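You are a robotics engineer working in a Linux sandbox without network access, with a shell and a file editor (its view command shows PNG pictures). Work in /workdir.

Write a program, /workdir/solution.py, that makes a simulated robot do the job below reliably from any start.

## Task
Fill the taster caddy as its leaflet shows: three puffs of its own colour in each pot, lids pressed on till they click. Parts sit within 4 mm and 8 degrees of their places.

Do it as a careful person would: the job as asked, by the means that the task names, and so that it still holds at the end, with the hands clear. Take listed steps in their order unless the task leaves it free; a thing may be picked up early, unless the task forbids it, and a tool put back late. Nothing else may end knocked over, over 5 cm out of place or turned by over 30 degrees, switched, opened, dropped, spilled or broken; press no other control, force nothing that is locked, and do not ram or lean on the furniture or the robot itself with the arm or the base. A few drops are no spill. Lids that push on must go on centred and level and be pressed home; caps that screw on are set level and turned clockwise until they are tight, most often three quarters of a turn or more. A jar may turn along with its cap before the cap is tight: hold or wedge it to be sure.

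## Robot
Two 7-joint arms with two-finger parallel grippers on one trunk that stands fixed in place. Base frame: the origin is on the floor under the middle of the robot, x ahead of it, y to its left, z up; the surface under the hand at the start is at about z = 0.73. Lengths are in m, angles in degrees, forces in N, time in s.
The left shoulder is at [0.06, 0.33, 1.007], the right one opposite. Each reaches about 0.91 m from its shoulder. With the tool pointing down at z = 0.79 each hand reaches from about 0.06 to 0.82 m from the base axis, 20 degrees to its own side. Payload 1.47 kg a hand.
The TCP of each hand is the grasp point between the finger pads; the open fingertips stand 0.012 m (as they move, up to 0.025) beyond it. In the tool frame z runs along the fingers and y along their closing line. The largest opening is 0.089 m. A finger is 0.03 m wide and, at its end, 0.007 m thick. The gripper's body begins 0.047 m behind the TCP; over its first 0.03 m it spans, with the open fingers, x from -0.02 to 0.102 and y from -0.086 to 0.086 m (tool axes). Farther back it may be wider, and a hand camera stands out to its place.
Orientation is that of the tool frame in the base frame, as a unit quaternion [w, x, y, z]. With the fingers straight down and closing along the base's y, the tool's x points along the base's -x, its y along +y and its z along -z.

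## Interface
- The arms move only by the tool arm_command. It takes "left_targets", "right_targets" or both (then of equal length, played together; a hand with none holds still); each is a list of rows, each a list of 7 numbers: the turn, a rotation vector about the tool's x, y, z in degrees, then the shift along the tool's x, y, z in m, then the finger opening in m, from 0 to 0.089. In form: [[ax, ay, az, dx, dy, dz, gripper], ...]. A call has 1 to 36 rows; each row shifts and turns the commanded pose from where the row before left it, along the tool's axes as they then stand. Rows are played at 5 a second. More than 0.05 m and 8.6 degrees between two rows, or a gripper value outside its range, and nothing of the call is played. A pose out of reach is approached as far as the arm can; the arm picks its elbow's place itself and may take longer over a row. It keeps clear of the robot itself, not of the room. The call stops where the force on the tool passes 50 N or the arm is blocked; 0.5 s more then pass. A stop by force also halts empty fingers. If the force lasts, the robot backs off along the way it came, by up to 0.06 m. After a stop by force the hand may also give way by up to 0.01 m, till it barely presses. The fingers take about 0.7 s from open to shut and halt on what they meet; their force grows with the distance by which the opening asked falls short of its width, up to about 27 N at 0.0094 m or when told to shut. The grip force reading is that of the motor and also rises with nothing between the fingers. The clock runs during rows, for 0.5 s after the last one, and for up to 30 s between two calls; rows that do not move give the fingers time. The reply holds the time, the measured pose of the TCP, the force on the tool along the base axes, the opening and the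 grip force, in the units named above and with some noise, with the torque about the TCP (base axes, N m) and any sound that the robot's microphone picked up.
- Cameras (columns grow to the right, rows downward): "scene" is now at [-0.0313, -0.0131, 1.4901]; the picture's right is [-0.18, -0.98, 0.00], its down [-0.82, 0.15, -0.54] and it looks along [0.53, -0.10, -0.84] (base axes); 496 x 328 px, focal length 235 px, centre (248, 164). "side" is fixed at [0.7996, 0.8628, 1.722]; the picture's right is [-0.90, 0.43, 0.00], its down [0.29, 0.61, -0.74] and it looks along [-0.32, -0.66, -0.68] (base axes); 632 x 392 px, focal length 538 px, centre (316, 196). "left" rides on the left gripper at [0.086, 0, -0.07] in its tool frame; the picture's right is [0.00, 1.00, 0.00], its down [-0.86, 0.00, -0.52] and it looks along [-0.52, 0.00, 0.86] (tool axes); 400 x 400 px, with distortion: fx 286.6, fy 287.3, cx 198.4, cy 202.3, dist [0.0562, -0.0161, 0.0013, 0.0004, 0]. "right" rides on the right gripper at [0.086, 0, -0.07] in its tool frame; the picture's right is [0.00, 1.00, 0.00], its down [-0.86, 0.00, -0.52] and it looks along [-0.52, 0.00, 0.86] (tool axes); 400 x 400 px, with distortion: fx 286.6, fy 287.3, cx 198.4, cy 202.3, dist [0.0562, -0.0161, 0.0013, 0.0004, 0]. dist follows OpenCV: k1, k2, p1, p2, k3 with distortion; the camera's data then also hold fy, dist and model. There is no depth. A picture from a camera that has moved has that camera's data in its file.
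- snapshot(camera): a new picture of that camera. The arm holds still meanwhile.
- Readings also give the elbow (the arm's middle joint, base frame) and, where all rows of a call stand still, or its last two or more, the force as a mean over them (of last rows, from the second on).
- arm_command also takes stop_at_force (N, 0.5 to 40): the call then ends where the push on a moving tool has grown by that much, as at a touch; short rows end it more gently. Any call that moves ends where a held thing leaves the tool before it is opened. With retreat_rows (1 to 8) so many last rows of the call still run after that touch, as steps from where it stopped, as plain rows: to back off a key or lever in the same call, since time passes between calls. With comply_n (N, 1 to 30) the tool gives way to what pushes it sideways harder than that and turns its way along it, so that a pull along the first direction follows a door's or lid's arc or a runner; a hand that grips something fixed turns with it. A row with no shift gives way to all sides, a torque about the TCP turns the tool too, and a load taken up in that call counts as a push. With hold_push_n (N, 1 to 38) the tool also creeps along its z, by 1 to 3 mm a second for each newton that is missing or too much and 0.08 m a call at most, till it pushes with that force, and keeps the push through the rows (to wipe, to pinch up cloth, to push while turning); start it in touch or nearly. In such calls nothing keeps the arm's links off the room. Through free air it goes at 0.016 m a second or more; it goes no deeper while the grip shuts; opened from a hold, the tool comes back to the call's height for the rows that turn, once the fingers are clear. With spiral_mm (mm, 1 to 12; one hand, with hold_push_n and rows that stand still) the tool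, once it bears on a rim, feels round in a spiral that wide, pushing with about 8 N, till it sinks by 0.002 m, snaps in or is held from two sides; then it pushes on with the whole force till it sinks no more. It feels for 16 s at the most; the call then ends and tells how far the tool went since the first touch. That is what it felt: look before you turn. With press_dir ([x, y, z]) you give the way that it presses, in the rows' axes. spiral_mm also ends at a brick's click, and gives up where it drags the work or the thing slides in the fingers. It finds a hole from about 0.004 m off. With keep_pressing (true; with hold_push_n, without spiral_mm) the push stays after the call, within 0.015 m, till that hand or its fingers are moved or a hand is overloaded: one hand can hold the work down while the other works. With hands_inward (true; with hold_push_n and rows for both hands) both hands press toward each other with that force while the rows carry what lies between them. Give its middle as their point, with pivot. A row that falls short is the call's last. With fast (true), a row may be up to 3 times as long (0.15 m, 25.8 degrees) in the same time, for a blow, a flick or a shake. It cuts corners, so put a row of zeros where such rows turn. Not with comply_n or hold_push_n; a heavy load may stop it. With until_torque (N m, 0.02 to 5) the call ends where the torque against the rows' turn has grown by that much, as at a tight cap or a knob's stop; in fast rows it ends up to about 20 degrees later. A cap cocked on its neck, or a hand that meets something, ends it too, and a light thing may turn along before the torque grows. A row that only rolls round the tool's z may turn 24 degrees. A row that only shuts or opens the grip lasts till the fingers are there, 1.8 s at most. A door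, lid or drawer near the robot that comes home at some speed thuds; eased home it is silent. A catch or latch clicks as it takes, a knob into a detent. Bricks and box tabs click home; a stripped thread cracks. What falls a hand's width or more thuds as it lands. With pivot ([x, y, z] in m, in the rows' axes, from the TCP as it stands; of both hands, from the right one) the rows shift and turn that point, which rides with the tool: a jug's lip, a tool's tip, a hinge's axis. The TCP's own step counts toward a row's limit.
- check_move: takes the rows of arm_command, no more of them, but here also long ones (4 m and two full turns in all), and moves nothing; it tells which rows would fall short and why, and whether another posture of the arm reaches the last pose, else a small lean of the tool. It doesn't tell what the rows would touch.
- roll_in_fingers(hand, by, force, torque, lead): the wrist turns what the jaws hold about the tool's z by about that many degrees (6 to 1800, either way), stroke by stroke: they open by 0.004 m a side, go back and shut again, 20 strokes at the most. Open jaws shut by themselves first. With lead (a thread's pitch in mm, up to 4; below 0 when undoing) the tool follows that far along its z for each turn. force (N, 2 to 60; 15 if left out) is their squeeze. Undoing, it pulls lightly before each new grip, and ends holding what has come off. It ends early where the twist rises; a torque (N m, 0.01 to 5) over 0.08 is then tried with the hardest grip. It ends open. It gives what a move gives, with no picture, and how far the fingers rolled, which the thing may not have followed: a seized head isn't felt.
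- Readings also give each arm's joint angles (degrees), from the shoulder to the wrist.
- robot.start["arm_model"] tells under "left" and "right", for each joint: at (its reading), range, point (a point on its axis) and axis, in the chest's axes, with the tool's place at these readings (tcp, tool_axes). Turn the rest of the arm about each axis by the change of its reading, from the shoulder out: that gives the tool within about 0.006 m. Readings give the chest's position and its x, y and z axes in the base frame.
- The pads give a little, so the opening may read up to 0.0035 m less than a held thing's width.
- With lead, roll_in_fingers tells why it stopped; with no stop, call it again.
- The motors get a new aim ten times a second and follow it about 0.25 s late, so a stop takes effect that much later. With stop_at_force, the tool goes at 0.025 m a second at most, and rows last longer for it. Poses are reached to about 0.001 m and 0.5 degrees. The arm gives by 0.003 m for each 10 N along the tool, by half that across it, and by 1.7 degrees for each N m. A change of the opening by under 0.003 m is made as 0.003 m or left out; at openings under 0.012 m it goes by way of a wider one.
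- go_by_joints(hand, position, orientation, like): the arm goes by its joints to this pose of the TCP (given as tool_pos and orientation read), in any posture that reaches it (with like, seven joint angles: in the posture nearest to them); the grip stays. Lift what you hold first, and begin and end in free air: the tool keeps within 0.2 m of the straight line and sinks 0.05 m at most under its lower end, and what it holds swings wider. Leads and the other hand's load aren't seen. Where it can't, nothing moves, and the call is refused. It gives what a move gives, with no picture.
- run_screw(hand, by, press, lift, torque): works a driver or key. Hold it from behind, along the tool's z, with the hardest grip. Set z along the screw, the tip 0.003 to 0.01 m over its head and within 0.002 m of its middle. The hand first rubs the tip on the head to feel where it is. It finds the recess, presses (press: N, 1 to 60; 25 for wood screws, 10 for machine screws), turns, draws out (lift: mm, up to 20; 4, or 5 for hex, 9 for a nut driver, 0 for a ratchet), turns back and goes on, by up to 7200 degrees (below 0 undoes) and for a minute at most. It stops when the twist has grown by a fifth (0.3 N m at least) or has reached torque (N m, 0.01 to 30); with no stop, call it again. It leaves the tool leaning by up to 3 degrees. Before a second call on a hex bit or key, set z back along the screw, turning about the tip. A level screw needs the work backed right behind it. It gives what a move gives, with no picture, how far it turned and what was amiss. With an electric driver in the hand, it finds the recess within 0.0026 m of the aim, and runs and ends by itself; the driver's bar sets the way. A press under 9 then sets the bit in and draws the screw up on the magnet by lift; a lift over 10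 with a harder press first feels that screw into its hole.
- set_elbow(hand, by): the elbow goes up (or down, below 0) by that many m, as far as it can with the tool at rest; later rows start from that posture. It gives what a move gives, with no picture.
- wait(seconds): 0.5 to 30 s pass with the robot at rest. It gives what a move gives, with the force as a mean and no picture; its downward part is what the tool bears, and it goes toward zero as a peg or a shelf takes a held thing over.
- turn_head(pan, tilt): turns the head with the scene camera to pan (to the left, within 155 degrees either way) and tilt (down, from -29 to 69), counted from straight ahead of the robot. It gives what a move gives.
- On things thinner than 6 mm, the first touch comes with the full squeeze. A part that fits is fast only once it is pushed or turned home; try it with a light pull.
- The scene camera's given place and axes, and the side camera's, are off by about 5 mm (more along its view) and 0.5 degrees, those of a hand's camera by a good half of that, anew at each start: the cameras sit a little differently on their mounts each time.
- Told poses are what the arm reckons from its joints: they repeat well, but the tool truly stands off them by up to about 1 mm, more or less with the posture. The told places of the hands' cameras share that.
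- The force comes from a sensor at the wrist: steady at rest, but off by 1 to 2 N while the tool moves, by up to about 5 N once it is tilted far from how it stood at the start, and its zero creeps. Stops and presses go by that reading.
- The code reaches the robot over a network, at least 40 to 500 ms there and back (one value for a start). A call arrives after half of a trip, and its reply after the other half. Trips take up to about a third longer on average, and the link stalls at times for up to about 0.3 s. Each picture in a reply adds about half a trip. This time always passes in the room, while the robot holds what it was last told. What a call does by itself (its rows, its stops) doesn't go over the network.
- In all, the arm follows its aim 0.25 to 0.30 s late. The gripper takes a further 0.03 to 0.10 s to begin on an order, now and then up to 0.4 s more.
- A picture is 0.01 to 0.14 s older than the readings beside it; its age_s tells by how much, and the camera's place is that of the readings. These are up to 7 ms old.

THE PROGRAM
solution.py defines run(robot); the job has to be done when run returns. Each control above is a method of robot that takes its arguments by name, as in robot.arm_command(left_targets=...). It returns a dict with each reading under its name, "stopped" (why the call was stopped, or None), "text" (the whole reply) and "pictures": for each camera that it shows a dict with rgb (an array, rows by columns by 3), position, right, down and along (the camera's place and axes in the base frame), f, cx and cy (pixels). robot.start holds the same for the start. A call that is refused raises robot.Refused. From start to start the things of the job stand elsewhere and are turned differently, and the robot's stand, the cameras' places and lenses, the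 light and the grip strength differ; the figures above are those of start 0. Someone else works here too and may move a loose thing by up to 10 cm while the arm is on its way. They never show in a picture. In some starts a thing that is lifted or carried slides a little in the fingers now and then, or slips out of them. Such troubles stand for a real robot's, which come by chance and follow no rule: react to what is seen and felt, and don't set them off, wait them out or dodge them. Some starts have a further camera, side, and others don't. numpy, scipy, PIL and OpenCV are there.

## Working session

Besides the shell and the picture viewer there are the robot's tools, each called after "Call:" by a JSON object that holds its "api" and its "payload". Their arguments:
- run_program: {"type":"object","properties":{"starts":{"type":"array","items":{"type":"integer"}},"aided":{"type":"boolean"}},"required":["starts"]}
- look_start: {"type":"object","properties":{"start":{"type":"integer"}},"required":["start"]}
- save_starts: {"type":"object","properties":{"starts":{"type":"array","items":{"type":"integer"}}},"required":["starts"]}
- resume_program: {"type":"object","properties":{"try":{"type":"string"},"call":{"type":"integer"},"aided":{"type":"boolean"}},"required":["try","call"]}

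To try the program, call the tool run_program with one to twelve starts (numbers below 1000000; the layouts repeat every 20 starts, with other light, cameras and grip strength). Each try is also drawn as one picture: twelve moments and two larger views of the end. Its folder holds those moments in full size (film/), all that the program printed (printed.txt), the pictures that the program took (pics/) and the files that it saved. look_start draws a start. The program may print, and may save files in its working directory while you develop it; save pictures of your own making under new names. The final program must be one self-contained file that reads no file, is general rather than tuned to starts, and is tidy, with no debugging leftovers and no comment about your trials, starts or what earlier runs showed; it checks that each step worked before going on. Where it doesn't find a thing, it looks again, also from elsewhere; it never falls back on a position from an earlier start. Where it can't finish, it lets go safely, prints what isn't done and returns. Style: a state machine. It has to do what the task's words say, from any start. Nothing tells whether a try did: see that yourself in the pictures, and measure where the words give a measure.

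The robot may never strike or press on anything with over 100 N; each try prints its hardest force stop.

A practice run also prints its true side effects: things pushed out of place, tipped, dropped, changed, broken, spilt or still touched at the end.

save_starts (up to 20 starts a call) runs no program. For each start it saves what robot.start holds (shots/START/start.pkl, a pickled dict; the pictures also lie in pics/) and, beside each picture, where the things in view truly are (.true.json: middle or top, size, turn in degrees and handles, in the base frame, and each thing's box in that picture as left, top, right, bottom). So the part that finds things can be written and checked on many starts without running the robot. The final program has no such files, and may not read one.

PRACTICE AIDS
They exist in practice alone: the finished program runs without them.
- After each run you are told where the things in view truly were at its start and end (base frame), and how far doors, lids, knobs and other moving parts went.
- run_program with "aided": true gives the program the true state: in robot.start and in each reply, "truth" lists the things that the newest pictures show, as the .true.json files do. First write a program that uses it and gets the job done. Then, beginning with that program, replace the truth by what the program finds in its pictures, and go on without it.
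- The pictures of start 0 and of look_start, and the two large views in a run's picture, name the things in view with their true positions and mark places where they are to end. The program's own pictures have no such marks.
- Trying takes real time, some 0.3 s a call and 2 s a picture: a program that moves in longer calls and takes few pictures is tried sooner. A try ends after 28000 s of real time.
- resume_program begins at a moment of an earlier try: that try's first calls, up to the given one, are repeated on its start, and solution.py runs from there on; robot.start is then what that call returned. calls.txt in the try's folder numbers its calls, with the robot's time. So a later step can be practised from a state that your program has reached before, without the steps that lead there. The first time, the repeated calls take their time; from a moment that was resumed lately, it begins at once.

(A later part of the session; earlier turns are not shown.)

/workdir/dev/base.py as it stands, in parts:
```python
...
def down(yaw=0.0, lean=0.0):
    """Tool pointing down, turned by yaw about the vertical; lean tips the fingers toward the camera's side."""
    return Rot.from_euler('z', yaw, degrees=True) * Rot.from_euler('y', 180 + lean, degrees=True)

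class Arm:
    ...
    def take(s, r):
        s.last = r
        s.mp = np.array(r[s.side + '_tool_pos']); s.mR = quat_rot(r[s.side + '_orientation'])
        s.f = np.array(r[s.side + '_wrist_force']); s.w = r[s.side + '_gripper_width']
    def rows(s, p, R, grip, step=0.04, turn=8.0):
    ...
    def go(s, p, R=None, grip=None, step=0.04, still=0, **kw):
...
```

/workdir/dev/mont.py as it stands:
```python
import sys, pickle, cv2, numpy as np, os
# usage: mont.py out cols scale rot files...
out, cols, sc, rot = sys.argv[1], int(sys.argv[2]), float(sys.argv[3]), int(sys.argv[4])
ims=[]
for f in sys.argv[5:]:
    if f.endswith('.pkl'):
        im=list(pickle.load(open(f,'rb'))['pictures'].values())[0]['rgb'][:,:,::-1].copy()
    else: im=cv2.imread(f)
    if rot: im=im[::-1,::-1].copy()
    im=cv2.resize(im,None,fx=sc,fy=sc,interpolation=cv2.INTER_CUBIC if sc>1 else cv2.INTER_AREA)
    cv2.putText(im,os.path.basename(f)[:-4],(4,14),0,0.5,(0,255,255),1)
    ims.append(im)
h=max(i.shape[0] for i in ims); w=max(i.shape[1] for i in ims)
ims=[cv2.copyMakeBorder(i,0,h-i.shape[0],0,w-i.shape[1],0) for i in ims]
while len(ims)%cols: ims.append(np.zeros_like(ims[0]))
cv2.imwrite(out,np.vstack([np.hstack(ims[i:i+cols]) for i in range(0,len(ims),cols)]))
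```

View /workdir/pics/m.png

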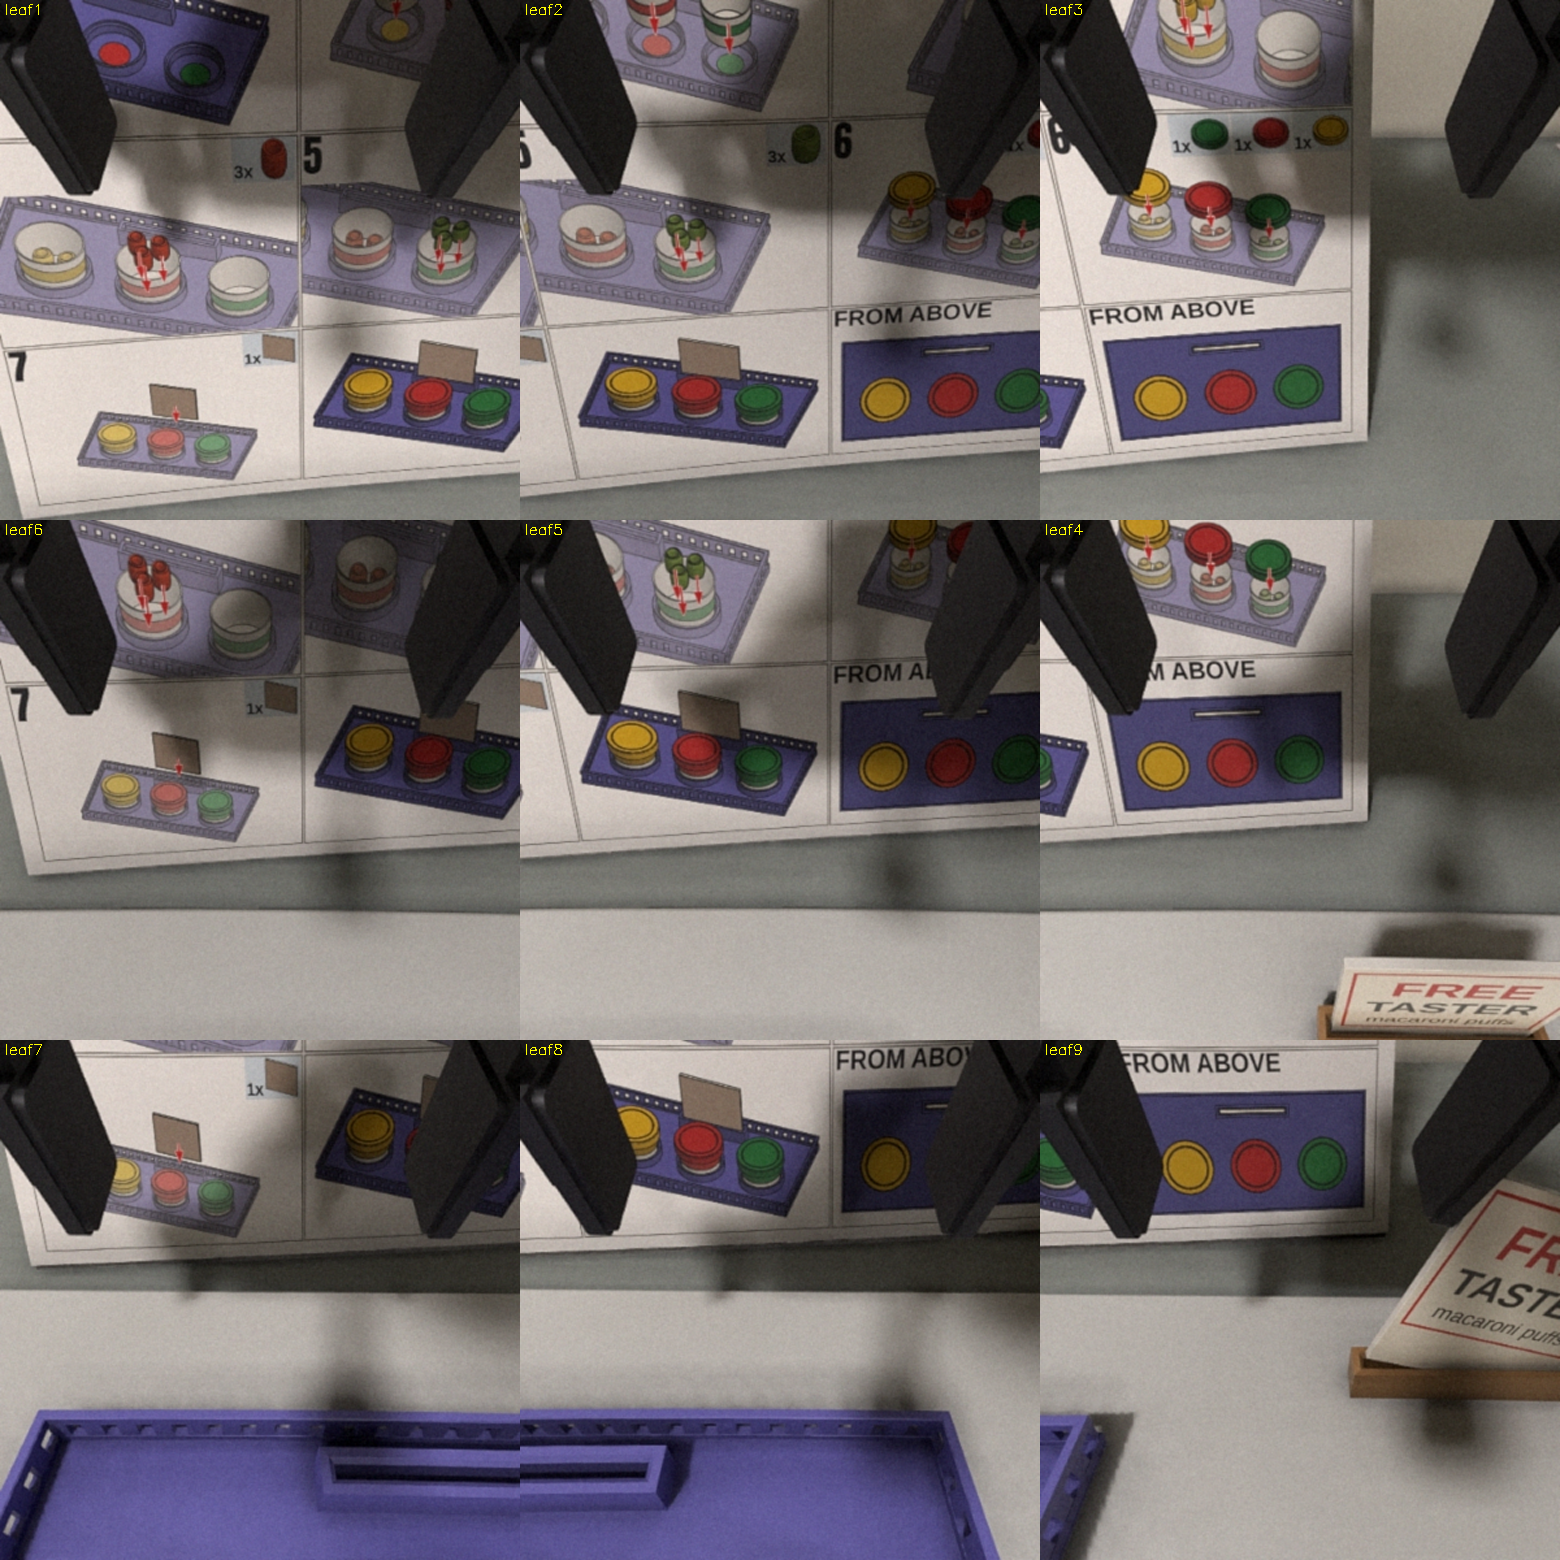

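View /workdir/pics/m2.png

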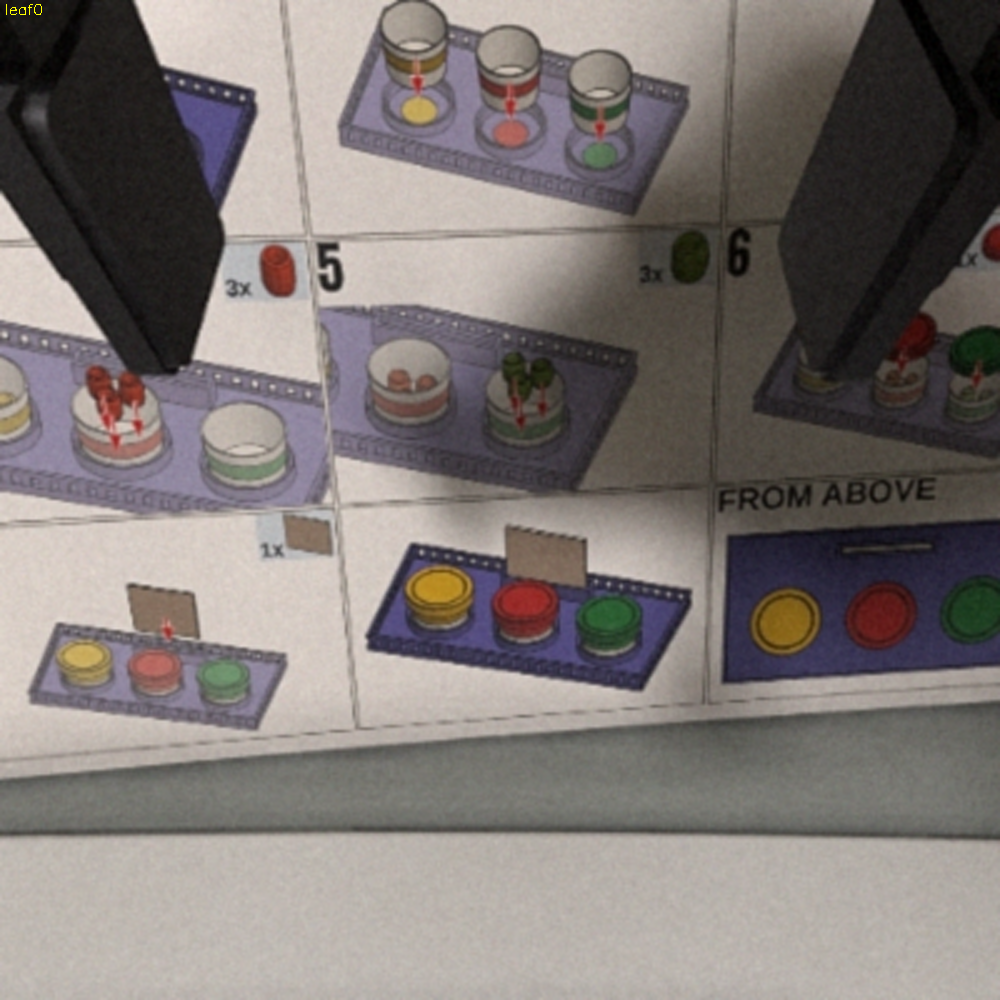

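```bash
cd /workdir/runs/004_start0; python3 ../../dev/mont.py ../../pics/m.png 3 1.3 1 caddy0.pkl caddy1.pkl caddy2.pkl sign0.pkl sign1.pkl lid0.pkl sign2.pkl sign3.pkl pot0.pkl;  python3 ../../dev/mont.py ../../pics/m2.png 2 2 1 pot0.pkl pot1.pkl bowl0.pkl bowl1.pkl
```

```text
(no output)
```

View /workdir/pics/m.png

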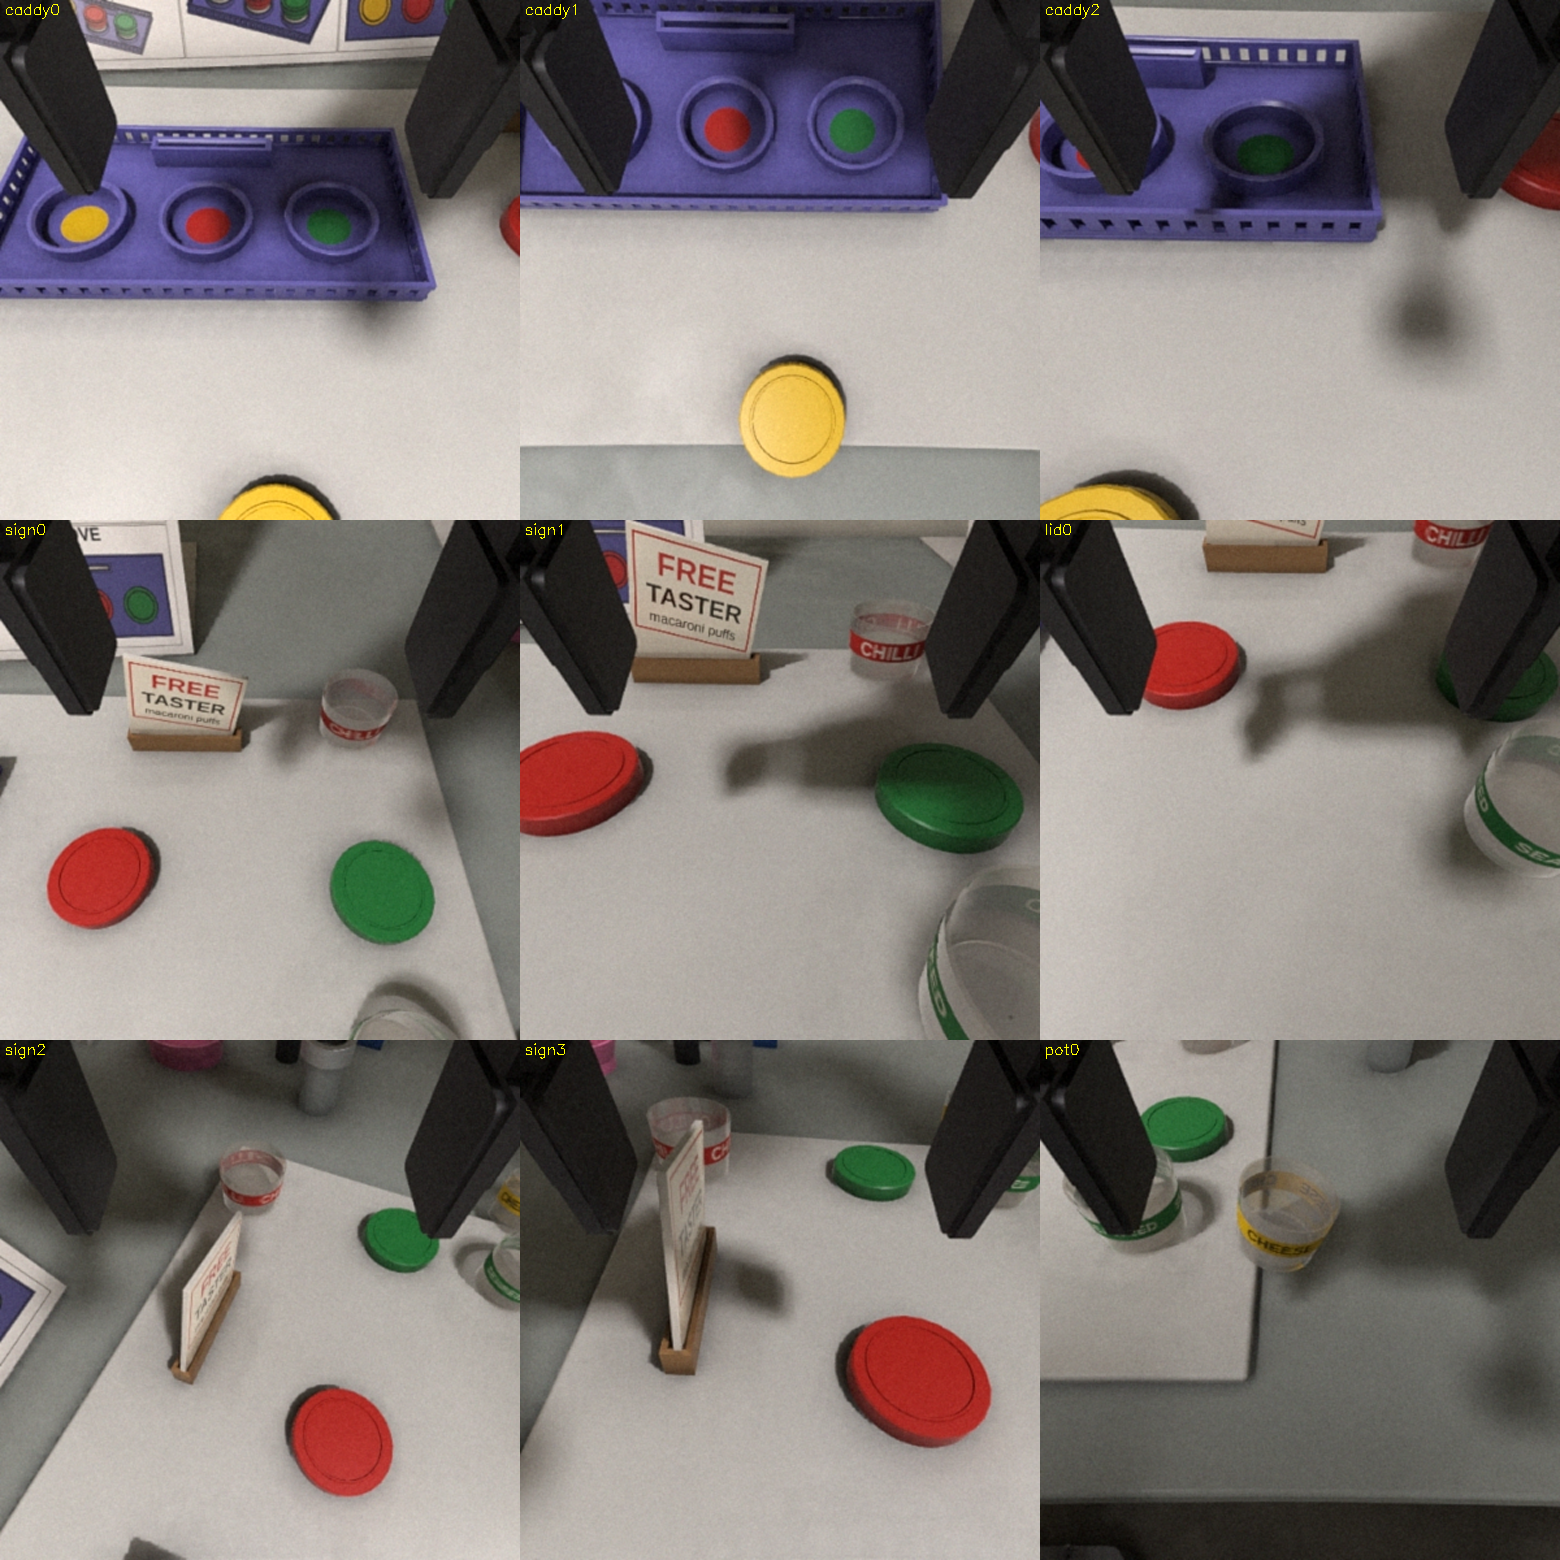

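View /workdir/pics/m2.png

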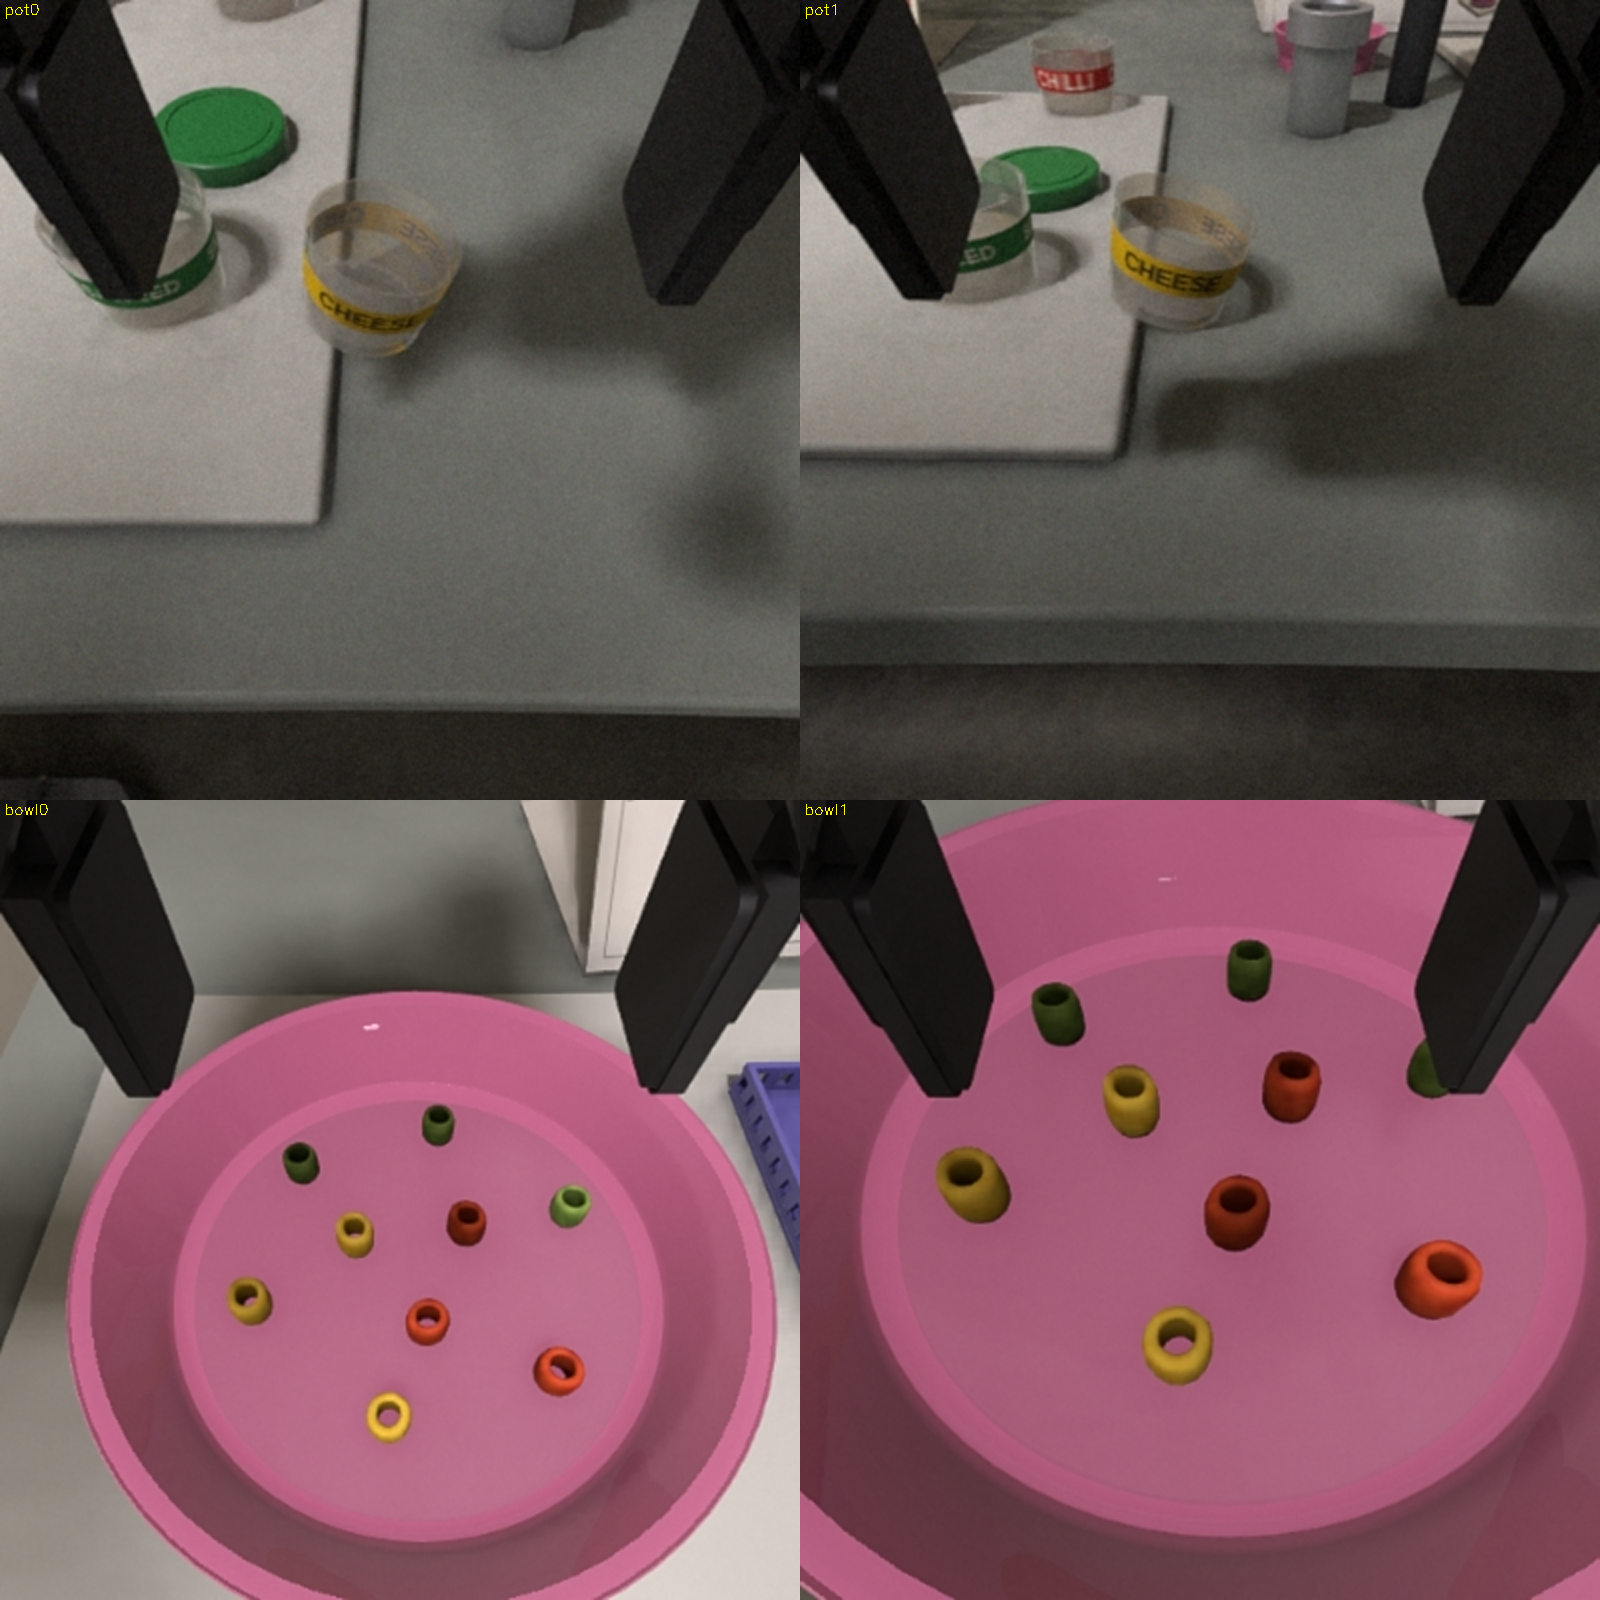

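```bash
cd /workdir; cat dev/base.py > solution.py; cat >> solution.py <<'EOF'

def run(robot):
    L, R = Arm(robot, 'left'), Arm(robot, 'right')
    def snap(A, name):
        r = robot.snapshot(camera=A.side)
        r['pose'] = (A.mp, A.mR.as_matrix(), A.w)
        pickle.dump(r, open(f'{name}.pkl', 'wb'))
    def view(A, pt, yaw, lean, dist, name):
        Rr = down(yaw, lean)
        p = np.array(pt) - Rr.apply(np.array([0.086, 0, -0.07]) + dist * np.array([-0.38, 0, 0.925]))
        r = A.go(p, Rr, still=2)
        print(name, p.round(3), (A.mp - p).round(4), np.degrees((A.mR.inv() * Rr).as_rotvec()).round(2), r['stopped'], r[A.side + '_joint angles'])
        snap(A, name)
    L.go([0.36, 0.45, 1.0], down(0))
    c = [0.485, 0.015, 0.742]
    k = 0
    for yaw, lean, dist in [(0, 0, 0.26), (0, 20, 0.24), (0, -25, 0.24), (-45, 0, 0.24), (-90, 0, 0.24), (-90, 20, 0.22), (-135, 0, 0.24), (-180, 0, 0.24), (-180, 20, 0.2), (-90, 0, 0.2), (0, 10, 0.18)]:
        view(R, c, yaw, lean, dist, f'c{k:02d}'); k += 1
    s = [0.535, 0.015, 0.757]
    for yaw, lean, dist in [(0, 20, 0.15), (0, 0, 0.14), (-90, 0, 0.14), (-90, 20, 0.15)]:
        view(R, s, yaw, lean, dist, f'c{k:02d}'); k += 1
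    s = [0.48, 0.015, 0.75]
    for yaw, lean, dist in [(-90, 20, 0.15), (0, 20, 0.15), (0, -30, 0.15)]:
        view(R, s, yaw, lean, dist, f'c{k:02d}'); k += 1
    R.go([0.37, -0.15, 0.85], down(0))
    for w in [0.089, 0.075, 0.06, 0.04, 0.016, 0.0]:
        R.go([0.37, -0.15, 0.775], down(0), grip=w, still=5)
        snap(R, f'w{int(w*1000):02d}')
        r = R.go([0.37, -0.15, 0.745], step=0.001, stop_at_force=3)
        print(w, R.w, R.mp, R.f, r['stopped'], r['right_finger_force'])
        r = robot.wait(seconds=0.5); R.take(r); print('   ', R.mp, R.f)
    print(r['text'])
    R.go([0.37, -0.15, 0.85], down(0))
    for p in ([0.76, -0.33, 0.79], [0.775, -0.33, 0.79],[0.80, -0.33, 0.79], [0.55, 0.19, 0.79]):
        keep = R.p, R.R
        r = robot.check_move(right_targets=R.rows(p, down(0), 0.05, step=2)); R.p, R.R = keep
        print(p, {k: v for k, v in r.items() if k != 'truth'})
    try:
        print(robot.check_move.__doc__, [a for a in dir(robot) if a[0] != '_'])
    except Exception as e: print(e)
EOF
```

```text
(no output)
```

Call:
{"api": "run_program", "payload": {"starts": [0]}}

```text
start 0: the program ran to its end; ended at 111 s after 67 calls; force stops 0; side effects: none; picture: runs/005_start0/film.png
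truly, at the start (base frame, m): cheese pot middle [0.376, -0.424, 0.753], turned 148.0 degrees; cheese puff middle [0.44, 0.357, 0.75], turned 48.0 degrees; cheese puff middle [0.399, 0.305, 0.75], turned -173.0 degrees; cheese puff middle [0.467, 0.319, 0.75], turned 59.0 degrees; chilli pot middle [0.591, -0.352, 0.756], turned 142.0 degrees; chilli puff middle [0.431, 0.292, 0.75], turned 155.0 degrees; chilli puff middle [0.414, 0.247, 0.75], turned 119.0 degrees; chilli puff middle [0.472, 0.275, 0.75], turned -62.0 degrees; seaweed pot middle [0.383, -0.345, 0.756], turned -90.0 degrees; seaweed puff middle [0.501, 0.344, 0.75], turned 173.0 degrees; seaweed puff middle [0.521, 0.285, 0.75], turned 153.0 degrees; seaweed puff middle [0.48, 0.233, 0.75], turned -161.0 degrees; taster sign middle [0.574, -0.23, 0.773], turned -90.0 degrees; yellow pot lid middle [0.31, -0.02, 0.743], turned -166.0 degrees; red pot lid middle [0.473, -0.192, 0.743], turned 165.0 degrees; green pot lid middle [0.466, -0.354, 0.743], turned -45.0 degrees
truly, at the end (base frame, m): cheese pot middle [0.376, -0.424, 0.753], turned 148.0 degrees; cheese puff middle [0.44, 0.357, 0.75], turned 48.0 degrees; cheese puff middle [0.399, 0.305, 0.75], turned -173.0 degrees; cheese puff middle [0.467, 0.319, 0.75], turned 59.0 degrees; chilli pot middle [0.591, -0.352, 0.756], turned 142.0 degrees; chilli puff middle [0.431, 0.292, 0.75], turned 155.0 degrees; chilli puff middle [0.414, 0.247, 0.75], turned 119.0 degrees; chilli puff middle [0.472, 0.275, 0.75], turned -62.0 degrees; seaweed pot middle [0.383, -0.345, 0.756], turned -90.0 degrees; seaweed puff middle [0.501, 0.344, 0.75], turned 173.0 degrees; seaweed puff middle [0.522, 0.285, 0.75], turned 153.0 degrees; seaweed puff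 middle [0.48, 0.233, 0.75], turned -161.0 degrees; taster sign middle [0.573, -0.23, 0.773], turned -90.0 degrees; yellow pot lid middle [0.31, -0.02, 0.743], turned -166.0 degrees; red pot lid middle [0.473, -0.192, 0.743], turned 165.0 degrees; green pot lid middle [0.466, -0.354, 0.743], turned -45.0 degrees
ce on the tool changed by as much as was asked; the commanded pose now lies on the row's line, as far along as the tool got 0.1
    [ 0.3699 -0.1502  0.7622] [-0.4 -0.1 -0.5]
0.016 0.0155 [ 0.3699 -0.1501  0.7632] [-0.3 -0.3  0.3] stopped in row 14 (right hand): the force on the tool changed by as much as was asked; the commanded pose now lies on the row's line, as far along as the tool got 0.1
    [ 0.3699 -0.1501  0.7632] [-0.1 -0.2  0.1]
0.0 0.0 [ 0.3706 -0.1504  0.7623] [-0.2 -0.4 -0.4] stopped in row 15 (right hand): the force on the tool changed by as much as was asked; the commanded pose now lies on the row's line, as far along as the tool got 21.7
    [ 0.3706 -0.1504  0.7623] [-0.1 -0.3 -0.3]
clock: 107.8
left_tool_pos: [0.3599, 0.4498, 0.9997]
left_orientation: [0.0, 0.0, 1.0, 0.001]
left_wrist_force: [0.0, 0.1, -0.2]
left_mean force: [0.0, 0.14, -0.23]
left_torque: [-0.01, 0.0, 0.02]
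left_gripper_width: 0.0887
left_finger_force: 0.0
left_joint angles: [40.8, -49.0, -46.6, 137.1, -33.6, 82.6, -169.1]
left_elbow: [-0.064, 0.488, 1.2269]
right_tool_pos: [0.3706, -0.1504, 0.7623]
right_orientation: [0.0, 0.004, 1.0, 0.0]
right_wrist_force: [-0.1, -0.3, -0.3]
right_mean force: [-0.14, -0.35, -0.36]
right_torque: [0.04, -0.03, 0.0]
right_gripper_width: 0.0
right_finger_force: 21.5
right_joint angles: [139.8, -14.1, -114.6, 150.7, -29.7, 26.5, -127.9]
right_elbow: [0.1611, -0.3532, 1.2858]
chest position: [0.0002, -0.0001, 1.0071]
chest axes: [[1.0, 0.0, 0.0], [0.0, 1.0, 0.0], [0.0, 0.0, 1.0]]
head pan, tilt: [-10.5, 57.0]
[0.76, -0.33, 0.79] {'stopped': None, 'text': 'every row is in reach', 'every row is in reach': '', 'pictures': {}}
[0.775, -0.33, 0.79] {'stopped': None, 'text': 'every row is in reach', 'every row is in reach': '', 'pictures': {}}
[0.8, -0.33, 0.79] {'stopped': None, 'text': 'right hand would fall short: row 1 (row 1: joint 1, 7 at its end (1 is at the shoulder); short by 0.018 m and 0.0 degrees; no clear posture reaches the last pose from here; it does with the tool turned by [0.0, -15.0, 0.0] degrees about the base axes)', 'right hand would fall short': 'row 1 (row 1: joint 1, 7 at its end (1 is at the shoulder); short by 0.018 m and 0.0 degrees; no clear posture reaches the last pose from here; it does with the tool turned by [0.0, -15.0, 0.0] degrees about the base axes)', 'pictures': {}}
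[0.55, 0.19, 0.79] {'stopped': None, 'text': 'every row is in reach', 'every row is in reach': '', 'pictures': {}}
None ['Refused', 'start']
```

```bash
cd /workdir/runs/005_start0; cut -c1-170 printed.txt | head -32; cat calls.txt | tail -32 | tr '\n' ';'; python3 ../../dev/mont.py ../../pics/m.png 4 1 1 c0*.pkl c10.pkl w16.pkl;  python3 ../../dev/mont.py ../../pics/m2.png 3 1.4 1 c1[1-7].pkl w60.pkl w00.pkl
```

```text
c00 [0.472 0.015 0.912] [ 0.0001  0.0003 -0.0004] [ 0. -0.  0.] None [81.7, 22.1, -47.3, 105.6, 18.6, 60.3, -152.9]
c01 [0.532 0.015 0.887] [-0.      0.0005  0.0002] [-0.02 -0.15  0.11] None [52.9, 47.2, -35.4, 67.1, 32.7, 92.5, -161.9]
c02 [0.416 0.015 0.878] [0.0002 0.0003 0.0005] [ 0.22 -0.04 -0.05] None [124.7, 14.7, -76.4, 135.6, -11.2, 25.0, -119.8]
c03 [0.481 0.019 0.894] [-0.0002  0.0004 -0.0001] [ 0.17 -0.19 -0.03] None [85.8, 28.9, -53.9, 104.2, 26.9, 60.6, -113.5]
c04 [0.485 0.02  0.894] [-0.0002 -0.0001  0.0003] [-0.16 -0.    0.16] None [90.7, 34.8, -62.1, 102.5, 34.2, 64.1, -73.2]
c05 [ 0.485 -0.033  0.867] [ 0.0002 -0.0002  0.0006] [ 0.08 -0.12  0.01] None [85.6, 21.4, -59.6, 121.9, 51.1, 48.5, -96.2]
c06 [0.489 0.019 0.894] [0.0002 0.0005 0.0001] [ 0.26 -0.02  0.03] None [93.6, 40.1, -68.1, 101.3, 40.2, 67.2, -31.8]
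c07 [0.49  0.015 0.894] [ 0.      0.0001 -0.0003] [ 0.11 -0.11  0.11] None [96.3, 46.3, -74.8, 101.0, 47.2, 71.4, 8.7]
c08 [0.436 0.015 0.847] [ 0.0001  0.0001 -0.    ] [-0.25 -0.15  0.07] None [123.5, 50.8, -80.4, 127.1, 57.2, 41.1, 9.7]
c09 [0.485 0.005 0.857] [-0.0001  0.0007  0.    ] [-0.    0.16 -0.16] None [89.4, 36.0, -59.7, 107.0, 36.3, 58.7, -75.6]
c10 [0.519 0.015 0.834] [0.0001 0.     0.0004] [0.11 0.13 0.01] None [62.8, 40.2, -36.8, 89.3, 30.1, 69.0, -162.7]
c11 [0.586 0.015 0.812] [ 0.0003  0.0001 -0.0001] [0.07 0.08 0.25] None [41.8, 63.0, -28.5, 48.5, 33.0, 92.3, -161.2]
c12 [0.568 0.015 0.816] [0.0004 0.0008 0.0009] [0.   0.11 0.23] None [63.4, 44.1, -38.4, 88.7, 30.5, 57.9, -163.7]
c13 [ 0.535 -0.018  0.816] [ 0.0004 -0.      0.0007] [ 0.16 -0.   -0.  ] None [79.0, 44.7, -56.0, 101.0, 43.1, 58.4, -83.5]
c14 [ 0.535 -0.036  0.812] [0.0009 0.0007 0.0007] [ 0.07 -0.11  0.09] None [70.4, 35.2, -49.2, 111.8, 61.2, 51.4, -104.7]
c15 [ 0.48  -0.036  0.805] [ 0.0005 -0.0001 -0.0001] [0.07 0.05 0.09] None [77.8, 27.4, -49.7, 123.5, 60.9, 43.7, -104.7]
c16 [0.531 0.015 0.805] [ 0.0003 -0.0001 -0.0001] [-0.02 -0.15  0.11] None [53.8, 51.9, -34.2, 73.1, 35.4, 82.9, -164.8]
c17 [0.471 0.015 0.824] [0.0005 0.0002 0.0009] [ 0.   -0.09  0.  ] None [107.7, 35.1, -60.6, 131.3, 24.4, 12.9, -145.9]
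0.089 0.0887 [ 0.3706 -0.1495  0.7502] [-0.4 -1.1  0.9] stopped in row 28 (right hand): the force on the tool changed by as much as was asked; the commanded pose now lies
    [ 0.3706 -0.1495  0.7502] [-0.4 -1.2  0.9]
0.075 0.0753 [ 0.3694 -0.1502  0.7551] [-1.2 -0.6  2.5] stopped in row 22 (right hand): the force on the tool changed by as much as was asked; the commanded pose now lies
    [ 0.3694 -0.1502  0.7551] [-1.1 -0.6  2.5]
0.06 0.0595 [ 0.3705 -0.15    0.7592] [-0.1 -0.3  0. ] stopped in row 18 (right hand): the force on the tool changed by as much as was asked; the commanded pose now lies 
    [ 0.3705 -0.15    0.7592] [-0.3  0.1  0.1]
0.04 0.0397 [ 0.3699 -0.1501  0.7622] [-0.3 -0.2 -0.3] stopped in row 14 (right hand): the force on the tool changed by as much as was asked; the commanded pose now lies 
    [ 0.3699 -0.1502  0.7622] [-0.4 -0.1 -0.5]
0.016 0.0155 [ 0.3699 -0.1501  0.7632] [-0.3 -0.3  0.3] stopped in row 14 (right hand): the force on the tool changed by as much as was asked; the commanded pose now lies
    [ 0.3699 -0.1501  0.7632] [-0.1 -0.2  0.1]
0.0 0.0 [ 0.3706 -0.1504  0.7623] [-0.2 -0.4 -0.4] stopped in row 15 (right hand): the force on the tool changed by as much as was asked; the commanded pose now lies on t
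    [ 0.3706 -0.1504  0.7623] [-0.1 -0.3 -0.3]
clock: 107.8
left_tool_pos: [0.3599, 0.4498, 0.9997]
36 55.2 s arm_command;37 55.4 s snapshot;38 57.4 s arm_command;39 59.9 s arm_command;40 60.1 s snapshot;41 66.7 s arm_command;42 68.0 s wait;43 70.1 s arm_command;44 70.3 s snapshot;45 75.6 s arm_command;46 76.9 s wait;47 79.0 s arm_command;48 79.3 s snapshot;49 83.8 s arm_command;50 85.2 s wait;51 87.2 s arm_command;52 87.8 s snapshot;53 91.5 s arm_command;54 92.8 s wait;55 94.9 s arm_command;56 95.1 s snapshot;57 98.9 s arm_command;58 100.2 s wait;59 102.3 s arm_command;60 102.6 s snapshot;61 106.5 s arm_command;62 107.8 s wait;63 109.3 s arm_command;64 109.6 s check_move;65 109.9 s check_move;66 110.2 s check_move;67 110.5 s check_move;
```

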